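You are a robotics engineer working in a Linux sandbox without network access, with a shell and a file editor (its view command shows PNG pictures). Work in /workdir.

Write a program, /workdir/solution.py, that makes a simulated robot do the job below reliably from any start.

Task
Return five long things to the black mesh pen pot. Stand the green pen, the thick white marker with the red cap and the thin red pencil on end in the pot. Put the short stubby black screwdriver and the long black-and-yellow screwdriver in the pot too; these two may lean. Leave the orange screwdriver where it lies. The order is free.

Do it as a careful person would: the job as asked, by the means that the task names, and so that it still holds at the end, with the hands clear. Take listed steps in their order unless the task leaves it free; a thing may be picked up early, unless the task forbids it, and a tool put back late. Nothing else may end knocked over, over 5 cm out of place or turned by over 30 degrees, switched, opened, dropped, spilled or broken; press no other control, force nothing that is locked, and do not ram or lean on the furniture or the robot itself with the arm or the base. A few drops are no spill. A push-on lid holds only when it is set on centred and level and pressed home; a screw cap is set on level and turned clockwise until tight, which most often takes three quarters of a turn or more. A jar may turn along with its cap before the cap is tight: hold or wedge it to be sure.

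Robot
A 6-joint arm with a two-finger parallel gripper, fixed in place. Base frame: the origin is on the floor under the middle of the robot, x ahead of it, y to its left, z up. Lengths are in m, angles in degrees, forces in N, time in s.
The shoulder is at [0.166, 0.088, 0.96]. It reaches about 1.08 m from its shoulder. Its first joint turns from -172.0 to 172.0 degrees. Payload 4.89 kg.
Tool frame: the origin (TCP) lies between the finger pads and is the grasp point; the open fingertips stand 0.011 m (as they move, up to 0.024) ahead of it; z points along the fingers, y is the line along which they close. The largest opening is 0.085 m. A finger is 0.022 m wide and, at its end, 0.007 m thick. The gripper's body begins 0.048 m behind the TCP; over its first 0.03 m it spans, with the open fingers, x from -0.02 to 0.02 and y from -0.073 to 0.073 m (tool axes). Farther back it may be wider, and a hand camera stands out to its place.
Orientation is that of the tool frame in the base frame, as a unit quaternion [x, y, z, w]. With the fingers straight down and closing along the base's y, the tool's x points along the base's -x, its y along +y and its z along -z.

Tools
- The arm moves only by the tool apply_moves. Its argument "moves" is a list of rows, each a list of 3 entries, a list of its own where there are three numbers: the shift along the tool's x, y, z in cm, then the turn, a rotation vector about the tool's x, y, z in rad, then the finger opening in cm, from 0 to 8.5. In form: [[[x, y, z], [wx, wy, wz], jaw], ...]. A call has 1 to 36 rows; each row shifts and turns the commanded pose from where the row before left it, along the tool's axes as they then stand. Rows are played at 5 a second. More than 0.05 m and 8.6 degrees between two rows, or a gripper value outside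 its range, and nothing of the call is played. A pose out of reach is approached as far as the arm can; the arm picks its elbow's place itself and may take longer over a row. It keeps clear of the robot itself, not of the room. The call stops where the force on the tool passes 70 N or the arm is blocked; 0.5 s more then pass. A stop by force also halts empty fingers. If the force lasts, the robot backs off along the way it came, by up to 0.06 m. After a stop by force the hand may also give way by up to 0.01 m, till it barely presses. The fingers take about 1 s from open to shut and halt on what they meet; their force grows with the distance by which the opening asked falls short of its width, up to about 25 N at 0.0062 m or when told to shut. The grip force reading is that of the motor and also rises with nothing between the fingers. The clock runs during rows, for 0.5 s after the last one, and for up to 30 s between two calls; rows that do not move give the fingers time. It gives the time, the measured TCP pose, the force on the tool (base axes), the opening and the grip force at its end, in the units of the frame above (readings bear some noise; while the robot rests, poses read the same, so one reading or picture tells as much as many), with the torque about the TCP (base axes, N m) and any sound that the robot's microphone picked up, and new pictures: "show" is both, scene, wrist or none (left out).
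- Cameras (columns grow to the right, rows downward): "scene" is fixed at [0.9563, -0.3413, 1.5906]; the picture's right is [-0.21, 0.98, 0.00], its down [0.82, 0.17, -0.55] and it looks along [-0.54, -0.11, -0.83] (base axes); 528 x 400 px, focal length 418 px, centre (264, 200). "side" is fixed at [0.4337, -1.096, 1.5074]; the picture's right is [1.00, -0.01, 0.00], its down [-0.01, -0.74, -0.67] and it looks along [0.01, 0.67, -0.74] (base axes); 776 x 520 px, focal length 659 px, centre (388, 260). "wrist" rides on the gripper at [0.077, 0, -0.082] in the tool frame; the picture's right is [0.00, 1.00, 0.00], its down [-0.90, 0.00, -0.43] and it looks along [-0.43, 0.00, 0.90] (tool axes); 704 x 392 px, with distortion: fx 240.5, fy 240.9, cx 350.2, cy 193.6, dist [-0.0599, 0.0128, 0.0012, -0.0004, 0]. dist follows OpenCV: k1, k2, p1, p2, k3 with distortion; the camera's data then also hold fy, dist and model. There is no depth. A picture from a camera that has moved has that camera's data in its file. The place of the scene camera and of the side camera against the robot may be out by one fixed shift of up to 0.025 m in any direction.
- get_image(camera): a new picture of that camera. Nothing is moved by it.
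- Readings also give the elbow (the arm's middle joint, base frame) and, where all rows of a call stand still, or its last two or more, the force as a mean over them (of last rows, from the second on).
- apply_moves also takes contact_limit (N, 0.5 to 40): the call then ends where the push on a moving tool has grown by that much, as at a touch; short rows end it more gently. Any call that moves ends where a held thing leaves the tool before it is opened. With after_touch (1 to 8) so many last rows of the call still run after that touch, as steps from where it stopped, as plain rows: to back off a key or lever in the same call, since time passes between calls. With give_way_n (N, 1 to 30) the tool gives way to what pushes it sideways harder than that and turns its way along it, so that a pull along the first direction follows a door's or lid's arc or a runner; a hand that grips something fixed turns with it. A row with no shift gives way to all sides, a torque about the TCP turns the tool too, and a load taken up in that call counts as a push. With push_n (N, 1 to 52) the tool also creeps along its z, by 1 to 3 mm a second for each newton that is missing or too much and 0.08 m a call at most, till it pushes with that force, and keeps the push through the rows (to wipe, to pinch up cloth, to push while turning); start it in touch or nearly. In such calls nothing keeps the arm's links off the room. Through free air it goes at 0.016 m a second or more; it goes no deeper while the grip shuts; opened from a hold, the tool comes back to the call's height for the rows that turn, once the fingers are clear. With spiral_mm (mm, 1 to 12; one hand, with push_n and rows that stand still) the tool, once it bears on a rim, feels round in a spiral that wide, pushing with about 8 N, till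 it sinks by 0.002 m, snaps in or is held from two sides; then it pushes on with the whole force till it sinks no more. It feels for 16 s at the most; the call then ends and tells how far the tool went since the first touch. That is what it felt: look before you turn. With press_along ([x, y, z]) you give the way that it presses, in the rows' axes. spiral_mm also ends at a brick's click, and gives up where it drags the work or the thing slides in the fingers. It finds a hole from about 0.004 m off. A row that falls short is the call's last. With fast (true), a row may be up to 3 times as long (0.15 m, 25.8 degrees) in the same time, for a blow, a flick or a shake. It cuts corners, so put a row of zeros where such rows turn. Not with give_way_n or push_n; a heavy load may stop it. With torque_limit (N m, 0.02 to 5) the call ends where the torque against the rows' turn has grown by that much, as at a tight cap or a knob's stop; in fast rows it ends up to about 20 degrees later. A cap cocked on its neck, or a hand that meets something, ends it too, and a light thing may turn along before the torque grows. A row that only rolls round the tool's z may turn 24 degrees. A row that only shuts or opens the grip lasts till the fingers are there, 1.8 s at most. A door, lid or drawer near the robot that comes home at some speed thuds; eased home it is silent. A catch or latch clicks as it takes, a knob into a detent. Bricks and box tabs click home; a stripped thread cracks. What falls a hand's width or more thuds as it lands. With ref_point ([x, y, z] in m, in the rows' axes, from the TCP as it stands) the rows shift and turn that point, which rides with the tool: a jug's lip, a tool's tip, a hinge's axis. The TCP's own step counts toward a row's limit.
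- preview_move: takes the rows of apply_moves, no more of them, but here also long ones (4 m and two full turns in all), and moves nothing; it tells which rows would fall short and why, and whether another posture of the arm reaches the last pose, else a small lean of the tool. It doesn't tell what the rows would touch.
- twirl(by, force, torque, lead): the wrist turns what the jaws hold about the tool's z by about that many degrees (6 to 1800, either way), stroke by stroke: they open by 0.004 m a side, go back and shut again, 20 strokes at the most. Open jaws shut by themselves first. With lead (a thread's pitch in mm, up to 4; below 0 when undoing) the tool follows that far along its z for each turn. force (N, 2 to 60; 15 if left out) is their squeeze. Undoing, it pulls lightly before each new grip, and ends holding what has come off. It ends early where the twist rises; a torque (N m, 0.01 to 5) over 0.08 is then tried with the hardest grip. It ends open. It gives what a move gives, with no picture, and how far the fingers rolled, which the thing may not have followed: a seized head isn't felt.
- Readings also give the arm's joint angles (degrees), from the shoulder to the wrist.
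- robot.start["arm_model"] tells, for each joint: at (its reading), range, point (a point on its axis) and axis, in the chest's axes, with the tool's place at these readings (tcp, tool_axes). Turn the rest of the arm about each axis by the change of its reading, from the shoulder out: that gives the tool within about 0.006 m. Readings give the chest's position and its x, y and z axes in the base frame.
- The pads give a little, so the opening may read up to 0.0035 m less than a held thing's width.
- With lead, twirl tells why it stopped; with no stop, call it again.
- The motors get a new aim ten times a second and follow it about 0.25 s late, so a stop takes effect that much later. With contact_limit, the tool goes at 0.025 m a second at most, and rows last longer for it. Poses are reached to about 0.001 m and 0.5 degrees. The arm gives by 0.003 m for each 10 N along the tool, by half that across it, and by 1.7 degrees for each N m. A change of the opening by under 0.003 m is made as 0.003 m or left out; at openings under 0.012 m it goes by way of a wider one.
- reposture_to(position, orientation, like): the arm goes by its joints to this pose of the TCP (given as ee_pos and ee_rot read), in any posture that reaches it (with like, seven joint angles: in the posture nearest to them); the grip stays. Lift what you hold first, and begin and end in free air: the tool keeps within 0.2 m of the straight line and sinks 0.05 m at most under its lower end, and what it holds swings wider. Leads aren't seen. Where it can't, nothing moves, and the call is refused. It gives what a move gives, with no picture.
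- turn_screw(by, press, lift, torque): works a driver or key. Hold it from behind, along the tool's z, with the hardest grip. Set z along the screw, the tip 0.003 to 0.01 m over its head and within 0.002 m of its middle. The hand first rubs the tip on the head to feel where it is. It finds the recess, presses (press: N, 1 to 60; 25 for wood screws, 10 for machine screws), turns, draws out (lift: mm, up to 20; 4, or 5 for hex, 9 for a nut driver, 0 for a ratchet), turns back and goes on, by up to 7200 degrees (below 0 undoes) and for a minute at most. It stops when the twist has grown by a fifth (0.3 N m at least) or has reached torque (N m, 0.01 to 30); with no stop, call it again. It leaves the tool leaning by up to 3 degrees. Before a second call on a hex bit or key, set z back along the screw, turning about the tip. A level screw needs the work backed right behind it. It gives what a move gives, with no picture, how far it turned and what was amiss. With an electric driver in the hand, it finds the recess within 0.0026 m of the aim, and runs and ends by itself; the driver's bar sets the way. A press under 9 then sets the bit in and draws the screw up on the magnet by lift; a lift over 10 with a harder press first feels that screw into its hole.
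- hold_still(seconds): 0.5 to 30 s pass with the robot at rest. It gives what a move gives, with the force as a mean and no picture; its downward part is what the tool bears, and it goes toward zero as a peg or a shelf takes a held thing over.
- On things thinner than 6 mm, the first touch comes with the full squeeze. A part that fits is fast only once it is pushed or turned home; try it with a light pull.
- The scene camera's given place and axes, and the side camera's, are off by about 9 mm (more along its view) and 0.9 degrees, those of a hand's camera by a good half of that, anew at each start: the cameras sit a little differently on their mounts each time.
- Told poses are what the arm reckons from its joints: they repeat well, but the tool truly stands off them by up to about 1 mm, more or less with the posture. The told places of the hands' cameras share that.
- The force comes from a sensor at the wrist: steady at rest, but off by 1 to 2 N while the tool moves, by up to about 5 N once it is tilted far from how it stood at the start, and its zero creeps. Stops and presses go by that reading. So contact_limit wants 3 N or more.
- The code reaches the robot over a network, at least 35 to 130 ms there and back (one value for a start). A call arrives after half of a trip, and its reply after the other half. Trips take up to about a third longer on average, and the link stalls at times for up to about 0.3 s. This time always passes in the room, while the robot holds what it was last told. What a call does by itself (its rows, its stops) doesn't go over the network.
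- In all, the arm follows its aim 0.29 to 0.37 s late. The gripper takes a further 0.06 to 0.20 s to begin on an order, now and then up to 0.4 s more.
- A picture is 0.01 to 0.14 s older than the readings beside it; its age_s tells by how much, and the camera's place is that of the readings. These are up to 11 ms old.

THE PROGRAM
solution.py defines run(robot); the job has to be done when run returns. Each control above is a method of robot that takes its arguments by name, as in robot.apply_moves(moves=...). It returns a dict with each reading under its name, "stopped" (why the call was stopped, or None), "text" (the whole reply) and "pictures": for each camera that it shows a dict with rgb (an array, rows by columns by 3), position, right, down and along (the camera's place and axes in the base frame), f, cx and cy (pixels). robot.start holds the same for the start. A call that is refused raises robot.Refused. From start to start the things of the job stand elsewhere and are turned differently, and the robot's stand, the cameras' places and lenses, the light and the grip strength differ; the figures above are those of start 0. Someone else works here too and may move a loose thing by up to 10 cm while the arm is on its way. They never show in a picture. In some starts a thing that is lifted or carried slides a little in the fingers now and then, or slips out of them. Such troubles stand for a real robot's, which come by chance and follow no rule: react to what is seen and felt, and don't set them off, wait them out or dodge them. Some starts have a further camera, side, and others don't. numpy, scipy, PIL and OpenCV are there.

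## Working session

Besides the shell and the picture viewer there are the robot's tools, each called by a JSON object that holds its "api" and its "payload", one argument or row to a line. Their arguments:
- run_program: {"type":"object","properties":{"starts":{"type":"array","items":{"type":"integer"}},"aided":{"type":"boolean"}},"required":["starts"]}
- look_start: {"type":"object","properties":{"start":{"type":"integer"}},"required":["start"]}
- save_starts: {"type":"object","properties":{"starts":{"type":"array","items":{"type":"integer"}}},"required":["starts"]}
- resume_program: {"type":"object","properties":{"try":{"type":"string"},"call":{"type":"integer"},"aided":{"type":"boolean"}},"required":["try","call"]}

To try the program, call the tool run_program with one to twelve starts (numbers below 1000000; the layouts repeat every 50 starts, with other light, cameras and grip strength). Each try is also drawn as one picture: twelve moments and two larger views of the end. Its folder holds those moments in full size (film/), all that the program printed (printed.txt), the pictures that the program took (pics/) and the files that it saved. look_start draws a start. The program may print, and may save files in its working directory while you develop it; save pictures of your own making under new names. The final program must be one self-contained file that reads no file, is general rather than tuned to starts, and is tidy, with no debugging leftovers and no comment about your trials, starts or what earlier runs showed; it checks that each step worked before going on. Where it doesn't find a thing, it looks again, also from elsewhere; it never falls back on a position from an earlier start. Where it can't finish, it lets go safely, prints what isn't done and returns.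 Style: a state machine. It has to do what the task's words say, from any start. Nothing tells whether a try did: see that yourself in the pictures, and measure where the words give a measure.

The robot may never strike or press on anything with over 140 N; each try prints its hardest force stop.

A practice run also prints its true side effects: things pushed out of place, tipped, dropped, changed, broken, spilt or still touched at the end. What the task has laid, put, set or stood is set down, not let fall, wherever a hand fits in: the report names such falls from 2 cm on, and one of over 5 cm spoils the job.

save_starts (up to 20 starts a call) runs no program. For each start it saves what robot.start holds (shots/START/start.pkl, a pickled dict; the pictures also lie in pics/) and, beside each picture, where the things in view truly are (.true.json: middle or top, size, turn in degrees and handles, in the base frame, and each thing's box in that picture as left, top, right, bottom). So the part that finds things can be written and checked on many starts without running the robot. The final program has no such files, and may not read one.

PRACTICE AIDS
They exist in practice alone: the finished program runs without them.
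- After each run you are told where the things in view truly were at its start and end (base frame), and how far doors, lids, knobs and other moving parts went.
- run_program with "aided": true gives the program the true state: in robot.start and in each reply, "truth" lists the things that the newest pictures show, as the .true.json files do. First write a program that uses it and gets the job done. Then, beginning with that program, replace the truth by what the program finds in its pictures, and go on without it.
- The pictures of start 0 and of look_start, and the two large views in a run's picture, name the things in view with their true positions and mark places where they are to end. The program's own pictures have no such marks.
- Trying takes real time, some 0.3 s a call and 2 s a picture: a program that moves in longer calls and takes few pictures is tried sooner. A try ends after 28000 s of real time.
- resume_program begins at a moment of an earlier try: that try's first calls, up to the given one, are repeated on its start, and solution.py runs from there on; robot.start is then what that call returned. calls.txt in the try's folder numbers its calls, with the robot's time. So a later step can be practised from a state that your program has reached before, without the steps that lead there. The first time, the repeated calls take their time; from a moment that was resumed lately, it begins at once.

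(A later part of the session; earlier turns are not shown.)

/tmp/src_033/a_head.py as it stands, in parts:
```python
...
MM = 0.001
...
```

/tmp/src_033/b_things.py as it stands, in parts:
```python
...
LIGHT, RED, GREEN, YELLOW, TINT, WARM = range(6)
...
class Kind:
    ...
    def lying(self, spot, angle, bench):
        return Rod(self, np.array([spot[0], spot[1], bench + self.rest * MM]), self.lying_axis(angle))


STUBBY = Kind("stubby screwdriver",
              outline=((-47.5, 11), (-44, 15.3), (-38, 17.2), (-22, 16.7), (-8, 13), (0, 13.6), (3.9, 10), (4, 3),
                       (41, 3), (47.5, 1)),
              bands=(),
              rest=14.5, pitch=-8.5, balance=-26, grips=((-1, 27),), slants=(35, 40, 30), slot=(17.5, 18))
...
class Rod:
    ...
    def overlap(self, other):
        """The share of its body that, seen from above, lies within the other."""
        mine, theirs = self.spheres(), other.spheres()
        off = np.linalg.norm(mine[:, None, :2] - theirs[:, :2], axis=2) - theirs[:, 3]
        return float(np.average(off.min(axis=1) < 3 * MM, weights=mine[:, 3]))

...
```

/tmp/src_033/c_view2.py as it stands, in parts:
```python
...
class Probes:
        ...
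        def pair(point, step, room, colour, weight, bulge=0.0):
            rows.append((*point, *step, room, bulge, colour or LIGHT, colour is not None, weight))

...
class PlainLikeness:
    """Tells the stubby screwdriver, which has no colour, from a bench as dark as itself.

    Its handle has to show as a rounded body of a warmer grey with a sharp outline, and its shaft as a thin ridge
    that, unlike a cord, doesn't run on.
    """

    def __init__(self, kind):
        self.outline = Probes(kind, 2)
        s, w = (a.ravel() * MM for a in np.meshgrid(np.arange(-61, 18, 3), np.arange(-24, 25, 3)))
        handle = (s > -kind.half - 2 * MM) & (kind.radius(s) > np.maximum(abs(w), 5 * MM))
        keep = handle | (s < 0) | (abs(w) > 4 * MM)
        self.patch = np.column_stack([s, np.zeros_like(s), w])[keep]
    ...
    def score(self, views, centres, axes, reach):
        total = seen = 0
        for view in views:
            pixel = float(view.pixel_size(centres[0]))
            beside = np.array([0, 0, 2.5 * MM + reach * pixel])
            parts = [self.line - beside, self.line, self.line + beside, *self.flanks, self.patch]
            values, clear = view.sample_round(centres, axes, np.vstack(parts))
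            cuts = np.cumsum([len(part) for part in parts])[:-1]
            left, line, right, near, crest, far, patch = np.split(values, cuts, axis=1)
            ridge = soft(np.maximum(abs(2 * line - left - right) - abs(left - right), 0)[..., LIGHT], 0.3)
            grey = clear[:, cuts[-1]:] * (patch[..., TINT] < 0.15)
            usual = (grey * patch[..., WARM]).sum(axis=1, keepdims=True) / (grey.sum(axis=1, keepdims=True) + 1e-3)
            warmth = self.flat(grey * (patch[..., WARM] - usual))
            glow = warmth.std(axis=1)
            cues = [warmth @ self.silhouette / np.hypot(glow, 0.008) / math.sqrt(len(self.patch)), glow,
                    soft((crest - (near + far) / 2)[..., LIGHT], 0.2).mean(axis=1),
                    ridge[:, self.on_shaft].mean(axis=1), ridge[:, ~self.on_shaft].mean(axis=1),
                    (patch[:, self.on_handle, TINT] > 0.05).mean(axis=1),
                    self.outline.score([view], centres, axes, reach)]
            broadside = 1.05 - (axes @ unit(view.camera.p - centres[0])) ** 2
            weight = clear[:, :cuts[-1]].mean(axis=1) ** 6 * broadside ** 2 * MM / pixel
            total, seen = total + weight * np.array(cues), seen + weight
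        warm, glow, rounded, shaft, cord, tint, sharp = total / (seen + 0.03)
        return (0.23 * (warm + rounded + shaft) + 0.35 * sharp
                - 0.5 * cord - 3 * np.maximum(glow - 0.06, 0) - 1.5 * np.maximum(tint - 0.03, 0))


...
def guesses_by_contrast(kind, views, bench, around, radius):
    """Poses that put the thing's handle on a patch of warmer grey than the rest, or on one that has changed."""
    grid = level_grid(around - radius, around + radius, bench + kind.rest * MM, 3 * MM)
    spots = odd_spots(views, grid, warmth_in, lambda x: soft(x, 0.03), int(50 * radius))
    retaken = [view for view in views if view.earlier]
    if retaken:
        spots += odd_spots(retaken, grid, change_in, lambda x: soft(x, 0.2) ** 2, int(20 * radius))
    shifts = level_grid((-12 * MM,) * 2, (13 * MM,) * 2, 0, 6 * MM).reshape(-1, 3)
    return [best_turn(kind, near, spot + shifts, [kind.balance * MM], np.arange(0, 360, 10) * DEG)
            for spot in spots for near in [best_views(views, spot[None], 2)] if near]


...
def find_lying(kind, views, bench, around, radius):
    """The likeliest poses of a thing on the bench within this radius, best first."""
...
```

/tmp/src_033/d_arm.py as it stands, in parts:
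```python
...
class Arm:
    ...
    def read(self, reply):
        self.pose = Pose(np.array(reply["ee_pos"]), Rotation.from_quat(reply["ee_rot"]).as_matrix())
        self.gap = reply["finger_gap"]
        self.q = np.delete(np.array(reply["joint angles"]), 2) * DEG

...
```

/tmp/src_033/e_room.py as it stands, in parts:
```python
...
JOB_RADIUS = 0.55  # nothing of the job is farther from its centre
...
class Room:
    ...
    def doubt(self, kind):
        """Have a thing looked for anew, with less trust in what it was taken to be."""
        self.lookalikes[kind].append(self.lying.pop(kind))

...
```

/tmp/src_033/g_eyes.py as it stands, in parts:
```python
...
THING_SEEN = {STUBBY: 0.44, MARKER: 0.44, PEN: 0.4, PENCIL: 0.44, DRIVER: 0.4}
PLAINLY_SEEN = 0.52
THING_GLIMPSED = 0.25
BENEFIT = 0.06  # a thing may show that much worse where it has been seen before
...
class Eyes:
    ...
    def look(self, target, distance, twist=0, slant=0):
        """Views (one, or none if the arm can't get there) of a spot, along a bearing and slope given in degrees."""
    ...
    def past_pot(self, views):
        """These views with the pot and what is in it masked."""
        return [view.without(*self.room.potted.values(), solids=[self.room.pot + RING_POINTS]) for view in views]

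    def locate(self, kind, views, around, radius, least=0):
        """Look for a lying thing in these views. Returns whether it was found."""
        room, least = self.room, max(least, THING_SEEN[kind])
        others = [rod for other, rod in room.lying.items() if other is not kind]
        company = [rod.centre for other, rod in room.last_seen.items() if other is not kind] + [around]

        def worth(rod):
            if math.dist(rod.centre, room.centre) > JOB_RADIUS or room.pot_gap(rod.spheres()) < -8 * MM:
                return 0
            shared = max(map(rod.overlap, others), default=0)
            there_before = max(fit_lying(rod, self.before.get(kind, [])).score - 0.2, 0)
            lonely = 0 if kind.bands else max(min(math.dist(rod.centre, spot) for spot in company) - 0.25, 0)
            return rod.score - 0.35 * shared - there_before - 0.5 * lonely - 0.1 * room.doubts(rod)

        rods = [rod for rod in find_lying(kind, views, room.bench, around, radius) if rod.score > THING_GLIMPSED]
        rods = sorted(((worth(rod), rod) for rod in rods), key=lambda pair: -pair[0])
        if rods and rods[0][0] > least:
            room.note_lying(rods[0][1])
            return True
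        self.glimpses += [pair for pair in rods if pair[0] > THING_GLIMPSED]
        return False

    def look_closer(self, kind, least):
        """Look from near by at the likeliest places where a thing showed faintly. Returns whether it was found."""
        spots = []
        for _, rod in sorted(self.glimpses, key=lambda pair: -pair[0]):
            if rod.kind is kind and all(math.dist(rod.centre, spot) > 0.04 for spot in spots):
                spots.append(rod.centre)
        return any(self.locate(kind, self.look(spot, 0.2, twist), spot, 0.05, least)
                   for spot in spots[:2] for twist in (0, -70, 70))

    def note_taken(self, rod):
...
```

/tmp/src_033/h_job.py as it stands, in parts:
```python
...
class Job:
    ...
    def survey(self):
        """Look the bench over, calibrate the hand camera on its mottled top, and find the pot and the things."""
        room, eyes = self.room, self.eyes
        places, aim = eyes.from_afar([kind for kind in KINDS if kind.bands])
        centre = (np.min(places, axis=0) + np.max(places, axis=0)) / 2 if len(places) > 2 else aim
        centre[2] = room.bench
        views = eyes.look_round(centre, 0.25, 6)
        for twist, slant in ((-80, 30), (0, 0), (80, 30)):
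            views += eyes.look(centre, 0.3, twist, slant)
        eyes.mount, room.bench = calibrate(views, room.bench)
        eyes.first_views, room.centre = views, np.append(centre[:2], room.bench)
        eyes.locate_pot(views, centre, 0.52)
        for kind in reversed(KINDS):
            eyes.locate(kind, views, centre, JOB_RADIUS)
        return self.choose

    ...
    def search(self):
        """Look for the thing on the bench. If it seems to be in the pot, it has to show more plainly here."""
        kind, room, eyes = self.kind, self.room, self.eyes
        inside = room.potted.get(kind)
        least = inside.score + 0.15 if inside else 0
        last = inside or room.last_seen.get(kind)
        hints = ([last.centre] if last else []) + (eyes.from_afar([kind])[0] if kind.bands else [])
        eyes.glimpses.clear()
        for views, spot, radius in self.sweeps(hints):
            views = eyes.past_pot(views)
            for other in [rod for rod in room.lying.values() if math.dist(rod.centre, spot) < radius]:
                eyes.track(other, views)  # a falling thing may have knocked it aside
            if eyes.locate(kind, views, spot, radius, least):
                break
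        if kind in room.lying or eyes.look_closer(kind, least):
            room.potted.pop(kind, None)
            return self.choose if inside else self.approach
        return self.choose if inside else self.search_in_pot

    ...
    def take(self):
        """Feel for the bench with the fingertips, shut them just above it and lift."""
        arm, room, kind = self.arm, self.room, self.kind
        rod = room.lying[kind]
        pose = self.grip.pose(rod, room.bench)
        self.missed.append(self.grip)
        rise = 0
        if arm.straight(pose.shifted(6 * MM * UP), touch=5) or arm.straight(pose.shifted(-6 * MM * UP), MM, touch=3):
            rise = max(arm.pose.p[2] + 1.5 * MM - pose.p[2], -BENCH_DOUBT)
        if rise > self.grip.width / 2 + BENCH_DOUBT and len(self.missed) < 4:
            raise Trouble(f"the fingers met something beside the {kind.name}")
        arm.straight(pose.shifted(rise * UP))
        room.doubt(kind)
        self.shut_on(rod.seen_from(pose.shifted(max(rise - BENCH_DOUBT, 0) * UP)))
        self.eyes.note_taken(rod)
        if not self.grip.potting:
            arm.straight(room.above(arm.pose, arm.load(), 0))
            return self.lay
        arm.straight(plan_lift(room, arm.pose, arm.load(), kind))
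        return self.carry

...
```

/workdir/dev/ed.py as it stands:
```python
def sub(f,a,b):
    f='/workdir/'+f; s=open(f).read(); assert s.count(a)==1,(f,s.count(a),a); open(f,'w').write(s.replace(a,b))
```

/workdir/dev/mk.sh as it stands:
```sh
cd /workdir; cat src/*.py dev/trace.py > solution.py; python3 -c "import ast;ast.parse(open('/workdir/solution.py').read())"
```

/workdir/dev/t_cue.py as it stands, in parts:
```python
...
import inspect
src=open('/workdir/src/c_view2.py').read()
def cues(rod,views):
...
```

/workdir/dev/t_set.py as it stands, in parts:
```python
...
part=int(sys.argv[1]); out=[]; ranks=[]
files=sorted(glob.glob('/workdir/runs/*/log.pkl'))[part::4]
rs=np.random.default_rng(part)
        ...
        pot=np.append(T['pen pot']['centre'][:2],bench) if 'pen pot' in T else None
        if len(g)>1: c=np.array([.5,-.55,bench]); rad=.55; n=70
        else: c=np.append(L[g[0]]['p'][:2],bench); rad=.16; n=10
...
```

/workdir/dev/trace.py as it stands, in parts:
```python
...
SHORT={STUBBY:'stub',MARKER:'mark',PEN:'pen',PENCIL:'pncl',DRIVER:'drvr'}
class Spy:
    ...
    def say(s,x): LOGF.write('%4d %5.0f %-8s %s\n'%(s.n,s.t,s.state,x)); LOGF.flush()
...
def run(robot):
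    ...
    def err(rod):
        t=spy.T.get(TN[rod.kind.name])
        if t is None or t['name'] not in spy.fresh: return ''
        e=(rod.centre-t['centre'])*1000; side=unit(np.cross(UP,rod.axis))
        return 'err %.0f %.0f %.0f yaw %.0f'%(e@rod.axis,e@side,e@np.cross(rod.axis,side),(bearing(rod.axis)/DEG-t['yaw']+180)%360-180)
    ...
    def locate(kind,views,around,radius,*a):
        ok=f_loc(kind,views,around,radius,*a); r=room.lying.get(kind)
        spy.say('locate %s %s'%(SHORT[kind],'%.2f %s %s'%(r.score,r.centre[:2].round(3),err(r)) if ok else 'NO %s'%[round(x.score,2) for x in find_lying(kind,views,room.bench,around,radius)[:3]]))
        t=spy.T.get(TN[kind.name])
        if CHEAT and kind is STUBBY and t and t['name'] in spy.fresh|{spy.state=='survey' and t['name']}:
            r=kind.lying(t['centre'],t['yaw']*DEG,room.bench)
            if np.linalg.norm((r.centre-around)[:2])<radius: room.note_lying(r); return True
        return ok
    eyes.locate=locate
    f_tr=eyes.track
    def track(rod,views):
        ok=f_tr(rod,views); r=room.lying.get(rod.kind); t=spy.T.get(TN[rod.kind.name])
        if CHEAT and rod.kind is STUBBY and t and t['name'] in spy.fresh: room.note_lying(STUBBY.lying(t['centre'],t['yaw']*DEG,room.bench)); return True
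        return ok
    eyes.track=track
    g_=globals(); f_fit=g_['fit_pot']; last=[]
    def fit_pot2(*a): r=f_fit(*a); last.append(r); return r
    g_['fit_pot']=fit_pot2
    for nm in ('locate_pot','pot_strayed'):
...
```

```bash
cd /workdir && cat dev/ed.py && python3 - <<'E'
exec(open('dev/ed.py').read())
sub('src/c_view2.py','''    Its handle has to show as a rounded body of a warmer grey with a sharp outline, and its shaft as a thin ridge
    that, unlike a cord, doesn't run on.''','''    Its handle has to show as a smooth, rounded body of a warmer grey with a sharp outline, and its shaft as a thin
    ridge that, unlike a cord, doesn't run on.''')
sub('src/c_view2.py','''                    (patch[:, self.on_handle, TINT] > 0.05).mean(axis=1),
''','''                    (patch[:, self.on_handle, TINT] > 0.05).mean(axis=1),
                    crest[..., LIGHT].mean(axis=1) - np.median(patch[:, ~self.on_handle, LIGHT], axis=1),
                    abs(np.diff(crest[..., LIGHT])).mean(axis=1),
''')
sub('src/c_view2.py','''        warm, glow, rounded, shaft, cord, tint, sharp = total / (seen + 0.03)
        return (0.23 * (warm + rounded + shaft) + 0.35 * sharp
                - 0.5 * cord - 3 * np.maximum(glow - 0.06, 0) - 1.5 * np.maximum(tint - 0.03, 0))''','''        warm, glow, rounded, shaft, cord, tint, pale, rough, sharp = total / (seen + 0.03)
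        faults = np.maximum([3 * (glow - 0.06), 1.5 * (tint - 0.03), 0.6 * (pale - 0.8), 1.5 * (rough - 0.13)], 0)
        return 0.15 * warm + 0.2 * (rounded + shaft) + 0.5 * (sharp - cord) - faults.sum(axis=0)''')
sub('src/c_view2.py','int(50 * radius))','int(90 * radius))')
sub('src/b_things.py','''The share of its body that''','''The share of its length that''')
sub('src/b_things.py','''float(np.average(off.min(axis=1) < 3 * MM, weights=mine[:, 3]))''','''float(np.mean(off.min(axis=1) < 3 * MM))''')
sub('src/g_eyes.py','''PLAINLY_SEEN = 0.52
''','''BEYOND_DOUBT = {**THING_SEEN, STUBBY: 0.56}  # below this, everywhere else is looked at first
PLAINLY_SEEN = 0.52
''')
sub('src/g_eyes.py','''        """Look for a lying thing in these views. Returns whether it was found."""
        room, least = self.room, max(least, THING_SEEN[kind])
        others = [rod for other, rod in room.lying.items() if other is not kind]
        company = [rod.centre for other, rod in room.last_seen.items() if other is not kind] + [around]
''','''        """Look for a lying thing in these views. Returns whether it was found."""
        return self.believe(kind, find_lying(kind, views, self.room.bench, around, radius), least)

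    def believe(self, kind, rods, least):
        """Take the likeliest of these fits for the thing, if it is good enough. Returns whether it was."""
        room, least = self.room, max(least, THING_SEEN[kind])
        others = [rod for other, rod in room.lying.items() if other is not kind]
        company = [rod.centre for rod in room.last_seen.values()] + [room.centre]
''')
sub('src/g_eyes.py','''        rods = [rod for rod in find_lying(kind, views, room.bench, around, radius) if rod.score > THING_GLIMPSED]
        rods = sorted(((worth(rod), rod) for rod in rods), key=lambda pair: -pair[0])
''','''        rods = sorted(((worth(rod), rod) for rod in rods if rod.score > THING_GLIMPSED), key=lambda pair: -pair[0])
''')
sub('src/g_eyes.py','''        return any(self.locate(kind, self.look(spot, 0.2, twist), spot, 0.05, least)
                   for spot in spots[:2] for twist in (0, -70, 70))
''','''        rods = []
        for spot in spots[:3]:
            views = self.past_pot([view for twist in (-70, 0, 70) for view in self.look(spot, 0.2, twist)])
            rods += find_lying(kind, views, self.room.bench, spot, 0.05)
            if self.believe(kind, rods, max(least, BEYOND_DOUBT[kind])):
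                return True
        return self.believe(kind, rods, least)
''')
sub('src/h_job.py','''eyes.locate(kind, views, centre, JOB_RADIUS)''','''eyes.locate(kind, views, centre, JOB_RADIUS, BEYOND_DOUBT[kind])''')
sub('src/h_job.py','''if eyes.locate(kind, views, spot, radius, least):''','''if eyes.locate(kind, views, spot, radius, max(least, BEYOND_DOUBT[kind])):''')
sub('src/h_job.py','''len(self.missed) < 4:
''','''len(self.missed) < 4:
            if rod.score < BEYOND_DOUBT[kind]:
                room.doubt(kind)
''')
sub('dev/trace.py','''    f_tr=eyes.track
''','''    f_lc=eyes.look_closer
    def look_closer(kind,least):
        ok=f_lc(kind,least); r=room.lying.get(kind); spy.say('closer %s %s'%(SHORT[kind],'%.2f %s %s'%(r.score,r.centre[:2].round(3),err(r)) if ok else 'NO')); return ok
    eyes.look_closer=look_closer
    f_tr=eyes.track
''')
E
python3 dev/lint.py; grep -n "overlap" src/*.py
python3 - <<'E'
s=open('/workdir/dev/t_set.py').read()
s=s.replace("c=np.array([.5,-.55,bench]); rad=.55; n=70","P=[T[n]['centre'] for n in ('pen','pencil','marker pen','flat screwdriver','pen pot') if n in T] or [[.5,-.55,0]]; c=np.append((np.min(P,0)+np.max(P,0))[:2]/2,bench); rad=.55; n=60").replace('[part::4]','[part::2]')
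open('/workdir/dev/t_set.py','w').write(s)
E
rm /tmp/set*.pkl /tmp/ov.pkl; export OMP_NUM_THREADS=1 OPENBLAS_NUM_THREADS=1; (nohup python3 dev/t_set.py 0 > /tmp/s0.txt 2>&1 &); (nohup python3 dev/t_set.py 1 > /tmp/s1.txt 2>&1 &); sh dev/mk.sh
```

```text
def sub(f,a,b):
    f='/workdir/'+f; s=open(f).read(); assert s.count(a)==1,(f,s.count(a),a); open(f,'w').write(s.replace(a,b))
unused ['__init__']
1821 lines
src/b_things.py:93:    def overlap(self, other):
src/g_eyes.py:100:            shared = max(map(rod.overlap, others), default=0)
```

{"api": "run_program", "payload": {
  "starts": [131,123,129,73,181],
  "aided": true
}}

```text
start 131: the program ran to its end; ended at 363 s after 183 calls; force stops 0; side effects: none; picture: runs/034_start131/film.png
truly, at the start (base frame, m): pen middle [0.809, -0.373, 0.755], turned -137.0 degrees; pen pot middle [0.354, -0.728, 0.799], turned 161.0 degrees; marker pen middle [0.56, -0.398, 0.759], turned -104.0 degrees; pencil middle [0.305, -0.539, 0.754], turned -10.0 degrees; stubby screwdriver middle [0.467, -0.723, 0.766], turned 64.0 degrees; flat screwdriver middle [0.3, -0.635, 0.765], turned -180.0 degrees
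truly, at the end (base frame, m): pen middle [0.337, -0.711, 0.824], turned 114.0 degrees; pen pot middle [0.357, -0.731, 0.799], turned 161.0 degrees; marker pen middle [0.338, -0.741, 0.821], turned -71.0 degrees; pencil middle [0.381, -0.709, 0.839], turned 47.0 degrees; stubby screwdriver middle [0.366, -0.743, 0.801], turned 119.0 degrees; flat screwdriver middle [0.358, -0.692, 0.858], turned -97.0 degrees; parts scale middle [0.14, -0.77, 0.759], turned 180.0 degrees; pliers middle [0.201, -0.952, 0.758], turned 168.0 degrees; cross screwdriver middle [0.338, -0.985, 0.765], turned -94.0 degrees; steel parts dish middle [-0.07, -0.71, 0.771], turned 180.0 degrees; empty tape core middle [0.2, -1.05, 0.759], turned 180.0 degrees; blue backup stick middle [0.587, -0.825, 0.754], turned -70.0 degrees; insulating tape middle [0.265, -1.065, 0.759], turned 180.0 degrees; orange rescue stick middle [0.577, -0.872, 0.754], turned -105.0 degrees
truly, parts that move: left arrow key slides from 0 (shut) to 2 (open) mm: -0 at the start, -0 to -0 on the way, -0 at the end; down arrow key slides from 0 (shut) to 2 (open) mm: -0 at the start, -0 to -0 on the way, -0 at the end; right arrow key slides from 0 (shut) to 2 (open) mm: -0 at the start, -0 to -0 on the way, -0 at the end; right Ctrl key slides from 0 (shut) to 2 (open) mm: -0 at the start, -0 to -0 on the way, -0 at the end; Alt Gr key slides from 0 (shut) to 2 (open) mm: -0 at the start, -0 to -0 on the way, -0 at the end; up arrow key slides from 0 (shut) to 2 (open) mm: -0 at the start, -0 to -0 on the way, -0 at the end; space bar slides from 0 (shut) to 2 (open) mm: -0 at the start, -0 to -0 on the way, -0 at the end; parts scale tare button slides from 0 (shut) to 2 (open) mm: -0 at the start, -0 to -0 on the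 way, -0 at the end

start 123: the program ran to its end; ended at 514 s after 266 calls; force stops 0; side effects: none; picture: runs/034_start123/film.png
truly, at the start (base frame, m): pen middle [0.774, -0.324, 0.755], turned 51.0 degrees; pen pot middle [0.409, -0.761, 0.799], turned 71.0 degrees; marker pen middle [0.62, -0.343, 0.759], turned -2.0 degrees; pencil middle [0.398, -0.394, 0.754], turned -44.0 degrees; stubby screwdriver middle [0.428, -0.597, 0.766], turned -23.0 degrees; flat screwdriver middle [0.286, -0.606, 0.765], turned 76.0 degrees
truly, at the end (base frame, m): pen middle [0.393, -0.744, 0.824], turned 134.0 degrees; pen pot middle [0.412, -0.763, 0.799], turned 72.0 degrees; marker pen middle [0.391, -0.771, 0.821], turned -69.0 degrees; pencil middle [0.433, -0.74, 0.839], turned 54.0 degrees; stubby screwdriver middle [0.42, -0.777, 0.801], turned 124.0 degrees; flat screwdriver middle [0.404, -0.725, 0.852], turned -69.0 degrees; cross screwdriver middle [0.338, -0.935, 0.765], turned -94.0 degrees; parts scale middle [0.14, -0.72, 0.759], turned 180.0 degrees; pliers middle [0.201, -0.902, 0.758], turned 168.0 degrees; red power slider middle [0.45, -0.99, 0.783], slid to 0.011 (shut 0.0, open 0.011); parts scale tare button middle [0.085, -0.634, 0.769], slid to -0.0 (shut 0.0, open 0.002); white data plug at the switch middle [0.515, -0.926, 0.765], turned -180.0 degrees; insulating tape middle [0.265, -1.015, 0.759], turned 180.0 degrees; empty tape core middle [0.2, -1.0, 0.759], turned 180.0 degrees; orange rescue stick middle [0.577, -0.822, 0.754], turned -105.0 degrees; blue backup stick middle [0.587, -0.775, 0.754], turned -70.0 degrees
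truly, parts that move: right Ctrl key slides from 0 (shut) to 2 (open) mm: -0 at the start, -0 to -0 on the way, -0 at the end; Alt Gr key slides from 0 (shut) to 2 (open) mm: -0 at the start, -0 to -0 on the way, -0 at the end; right Shift key slides from 0 (shut) to 2 (open) mm: -0 at the start, -0 to -0 on the way, -0 at the end; Slash key slides from 0 (shut) to 2 (open) mm: -0 at the start, -0 to -0 on the way, -0 at the end; full stop key slides from 0 (shut) to 2 (open) mm: -0 at the start, -0 to -0 on the way, -0 at the end; Comma key slides from 0 (shut) to 2 (open) mm: -0 at the start, -0 to -0 on the way, -0 at the end; space bar slides from 0 (shut) to 2 (open) mm: -0 at the start, -0 to -0 on the way, -0 at the end; down arrow key slides from 0 (shut) to 2 (open) mm: -0 at the start, -0 to -0 on the way, -0 at the end
release: the fingers are empty

start 129: the program ran to its end; ended at 436 s after 219 calls; force stops 0; side effects: none; picture: runs/034_start129/film.png
truly, at the start (base frame, m): pen middle [0.345, 0.809, 0.755], turned -116.0 degrees; pen pot middle [0.674, 0.48, 0.799], turned -60.0 degrees; marker pen middle [0.286, 0.666, 0.759], turned -7.0 degrees; pencil middle [0.436, 0.32, 0.754], turned 99.0 degrees; stubby screwdriver middle [0.433, 0.181, 0.766], turned 159.0 degrees; flat screwdriver middle [0.64, 0.329, 0.765], turned -144.0 degrees
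truly, at the end (base frame, m): pen middle [0.665, 0.457, 0.824], turned -133.0 degrees; pen pot middle [0.677, 0.482, 0.799], turned -59.0 degrees; marker pen middle [0.693, 0.467, 0.822], turned 21.0 degrees; pencil middle [0.649, 0.497, 0.839], turned 163.0 degrees; stubby screwdriver middle [0.687, 0.495, 0.801], turned -134.0 degrees; flat screwdriver middle [0.643, 0.461, 0.852], turned 31.0 degrees; cross screwdriver middle [0.885, 0.338, 0.765], turned -4.0 degrees; blue backup stick middle [0.725, 0.587, 0.754], turned 20.0 degrees; orange rescue stick middle [0.772, 0.577, 0.754], turned -15.0 degrees; white data plug at the switch middle [0.876, 0.515, 0.765], turned -90.0 degrees; red power slider middle [0.94, 0.45, 0.783], slid to 0.011 (shut 0.0, open 0.011); pliers middle [0.852, 0.201, 0.758], turned -102.0 degrees; parts scale middle [0.67, 0.14, 0.759], turned -90.0 degrees; network switch middle [0.923, 0.5, 0.765], turned -90.0 degrees; spare drive middle [0.738, 0.65, 0.751], turned -66.0 degrees; memory card middle [0.678, 0.654, 0.751], turned -108.0 degrees
truly, parts that move: left arrow key slides from 0 (shut) to 2 (open) mm: -0 at the start, -0 to -0 on the way, -0 at the end; down arrow key slides from 0 (shut) to 2 (open) mm: -0 at the start, -0 to -0 on the way, -0 at the end; right Ctrl key slides from 0 (shut) to 2 (open) mm: -0 at the start, -0 to -0 on the way, -0 at the end; Alt Gr key slides from 0 (shut) to 2 (open) mm: -0 at the start, -0 to -0 on the way, -0 at the end; right arrow key slides from 0 (shut) to 2 (open) mm: -0 at the start, -0 to -0 on the way, -0 at the end; up arrow key slides from 0 (shut) to 2 (open) mm: -0 at the start, -0 to -0 on the way, -0 at the end; space bar slides from 0 (shut) to 2 (open) mm: -0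 at the start, -0 to -0 on the way, -0 at the end; full stop key slides from 0 (shut) to 2 (open) mm: -0 at the start, -0 to -0 on the way, -0 at the end

start 73: the program ran to its end; ended at 480 s after 267 calls; force stops 0; side effects: none; picture: runs/034_start73/film.png
truly, at the start (base frame, m): pen middle [0.774, -0.324, 0.755], turned 51.0 degrees; pen pot middle [0.409, -0.761, 0.799], turned 71.0 degrees; marker pen middle [0.62, -0.343, 0.759], turned -2.0 degrees; pencil middle [0.398, -0.394, 0.754], turned -44.0 degrees; stubby screwdriver middle [0.428, -0.597, 0.766], turned -23.0 degrees; flat screwdriver middle [0.286, -0.606, 0.765], turned 76.0 degrees
truly, at the end (base frame, m): pen middle [0.395, -0.745, 0.824], turned 140.0 degrees; pen pot middle [0.413, -0.764, 0.799], turned 72.0 degrees; marker pen middle [0.393, -0.772, 0.821], turned -48.0 degrees; pencil middle [0.435, -0.744, 0.838], turned 45.0 degrees; stubby screwdriver middle [0.422, -0.776, 0.801], turned 122.0 degrees; flat screwdriver middle [0.417, -0.726, 0.858], turned -106.0 degrees; cross screwdriver middle [0.338, -0.935, 0.765], turned -94.0 degrees; parts scale middle [0.14, -0.72, 0.759], turned 180.0 degrees; pliers middle [0.2, -0.902, 0.758], turned 168.0 degrees; red power slider middle [0.45, -0.99, 0.783], slid to 0.011 (shut 0.0, open 0.011); parts scale tare button middle [0.085, -0.634, 0.769], slid to -0.0 (shut 0.0, open 0.002); white data plug at the switch middle [0.515, -0.926, 0.765], turned 180.0 degrees; insulating tape middle [0.265, -1.015, 0.759], turned 180.0 degrees; orange rescue stick middle [0.577, -0.822, 0.754], turned -105.0 degrees; empty tape core middle [0.2, -1.0, 0.759], turned 180.0 degrees; blue backup stick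 middle [0.587, -0.775, 0.754], turned -70.0 degrees
truly, parts that move: left arrow key slides from 0 (shut) to 2 (open) mm: -0 at the start, -0 to -0 on the way, -0 at the end; down arrow key slides from 0 (shut) to 2 (open) mm: -0 at the start, -0 to -0 on the way, -0 at the end; right arrow key slides from 0 (shut) to 2 (open) mm: -0 at the start, -0 to -0 on the way, -0 at the end; right Ctrl key slides from 0 (shut) to 2 (open) mm: -0 at the start, -0 to -0 on the way, -0 at the end; Alt Gr key slides from 0 (shut) to 2 (open) mm: -0 at the start, -0 to -0 on the way, -0 at the end; up arrow key slides from 0 (shut) to 2 (open) mm: -0 at the start, -0 to -0 on the way, -0 at the end; Slash key slides from 0 (shut) to 2 (open) mm: -0 at the start, -0 to -0 on the way, -0 at the end; parts scale tare button slides from 0 (shut) to 2 (open) mm: -0 at the start, -0 to -0 on the way, -0 at the end
take: stopped in row 5: the held thing left the tool; the commanded pose is now the measured one
take: stopped in row 5: the held thing left the tool; the commanded pose is now the measured one
take: stopped in row 5: the held thing left the tool; the commanded pose is now the measured one
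carry: stopped in row 3: the held thing left the tool; the commanded pose is now the measured one

start 181: the program ran to its end; ended at 361 s after 183 calls; force stops 0; side effects: none; picture: runs/034_start181/film.png
truly, at the start (base frame, m): pen middle [0.809, -0.373, 0.755], turned -137.0 degrees; pen pot middle [0.354, -0.728, 0.799], turned 161.0 degrees; marker pen middle [0.56, -0.398, 0.759], turned -104.0 degrees; pencil middle [0.305, -0.539, 0.754], turned -10.0 degrees; stubby screwdriver middle [0.467, -0.723, 0.766], turned 64.0 degrees; flat screwdriver middle [0.3, -0.635, 0.765], turned 180.0 degrees; nut middle [-0.048, -0.698, 0.768], turned 180.0 degrees; nut middle [-0.092, -0.694, 0.768], turned -130.0 degrees; parts scale tare button middle [0.085, -0.684, 0.769], slid to -0.0 (shut 0.0, open 0.002)
truly, at the end (base frame, m): pen middle [0.336, -0.709, 0.824], turned 142.0 degrees; pen pot middle [0.355, -0.73, 0.799], turned 161.0 degrees; marker pen middle [0.336, -0.738, 0.821], turned -72.0 degrees; pencil middle [0.379, -0.708, 0.839], turned 39.0 degrees; stubby screwdriver middle [0.365, -0.742, 0.801], turned 119.0 degrees; flat screwdriver middle [0.354, -0.691, 0.859], turned -109.0 degrees; parts scale middle [0.14, -0.77, 0.759], turned 180.0 degrees; pliers middle [0.2, -0.952, 0.758], turned 168.0 degrees; cross screwdriver middle [0.338, -0.985, 0.765], turned -94.0 degrees; steel parts dish middle [-0.07, -0.71, 0.771], turned 180.0 degrees; empty tape core middle [0.2, -1.05, 0.759], turned 180.0 degrees; blue backup stick middle [0.587, -0.825, 0.754], turned -70.0 degrees; insulating tape middle [0.265, -1.065, 0.759], turned 180.0 degrees; orange rescue stick middle [0.577, -0.872, 0.754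], turned -105.0 degrees
truly, parts that move: parts scale tare button slides from 0 (shut) to 2 (open) mm: -0 at the start, -0 to -0 on the way, -0 at the end; left arrow key slides from 0 (shut) to 2 (open) mm: -0 at the start, -0 to -0 on the way, -0 at the end; down arrow key slides from 0 (shut) to 2 (open) mm: -0 at the start, -0 to -0 on the way, -0 at the end; right Ctrl key slides from 0 (shut) to 2 (open) mm: -0 at the start, -0 to -0 on the way, -0 at the end; right arrow key slides from 0 (shut) to 2 (open) mm: -0 at the start, -0 to -0 on the way, -0 at the end; Alt Gr key slides from 0 (shut) to 2 (open) mm: -0 at the start, -0 to -0 on the way, -0 at the end; up arrow key slides from 0 (shut) to 2 (open) mm: -0 at the start, -0 to -0 on the way, -0 at the end; space bar slides from 0 (shut) to 2 (open) mm: -0 at the start, -0 to -0 on the way, -0 at the end
```

```bash
cd /workdir && grep -h -E "stub|TROUB" runs/034_start{131,123,129,73}/trace.txt | grep -v "lean" | cut -c1-130 | head -70; cat /tmp/s0.txt /tmp/s1.txt; pgrep -af t_set
```

```text
  20    34 survey   locate stub 0.74 [ 0.47  -0.723] err 1 -2 -1 yaw -1
  22    52 approach locate stub 0.62 [ 0.467 -0.726] err -3 -2 -1 yaw -2
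  25    57 approach locate stub 0.64 [ 0.469 -0.721] err 3 -1 -0 yaw -2
  26    59 approach stub end -1 slant 40 potting 1 -> take
  20    35 survey   locate stub 0.65 [ 0.428 -0.6  ] err 1 -3 -1 yaw 0
  22    58 approach locate stub 0.79 [ 0.43  -0.601] err 3 -3 -0 yaw 1
  25    64 approach locate stub 0.75 [ 0.429 -0.601] err 2 -3 -0 yaw -0
  26    66 approach stub end 1 slant 90 potting 0 -> take
  40    96 approach locate stub 0.74 [ 0.427 -0.599] err 2 -2 -1 yaw -2
  43   103 approach locate stub 0.80 [ 0.429 -0.599] err 3 -2 -0 yaw -2
  44   106 approach stub end -1 slant 35 potting 1 -> take
 144   285 release  TROUBLE pncl Trouble('the fingers are empty') gap 0.0 at [ 0.43 -0.72  0.91]
  20    36 survey   locate stub 0.60 [0.435 0.188] err -0 -7 -2 yaw 12
  22    57 approach locate stub 0.83 [0.432 0.184] err 2 -2 -1 yaw 1
  25    63 approach locate stub 0.77 [0.432 0.183] err 2 -1 -1 yaw -0
  26    65 approach stub end 1 slant 90 potting 0 -> take
  40    95 approach locate stub 0.82 [0.496 0.279] err 2 -3 -1 yaw -1
  43   102 approach locate stub 0.83 [0.495 0.278] err 2 -2 -1 yaw -1
  44   106 approach stub end -1 slant 35 potting 1 -> take
  20    35 survey   locate stub 0.63 [ 0.43 -0.6 ] err 3 -2 -1 yaw 1
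  22    58 approach locate stub 0.78 [ 0.431 -0.6  ] err 4 -2 -1 yaw -0
  25    64 approach locate stub 0.70 [ 0.431 -0.6  ] err 4 -2 -1 yaw 2
  26    66 approach stub end 1 slant 90 potting 0 -> take
  40    96 approach locate stub 0.69 [ 0.43  -0.599] err 4 -2 -1 yaw -2
  43   103 approach locate stub 0.74 [ 0.43  -0.599] err 5 -2 -0 yaw -2
  44   106 approach stub end -1 slant 35 potting 1 -> take
  78   166 take     TROUBLE mark Trouble('stopped in row 5: the held thing left the tool; the commanded pose is now the measured o
  98   195 take     TROUBLE mark Trouble('stopped in row 5: the held thing left the tool; the commanded pose is now the measured o
 152   282 take     TROUBLE pen Trouble('stopped in row 5: the held thing left the tool; the commanded pose is now the measured on
 172   312 carry    TROUBLE pen Trouble('stopped in row 3: the held thing left the tool; the commanded pose is now the measured on
```

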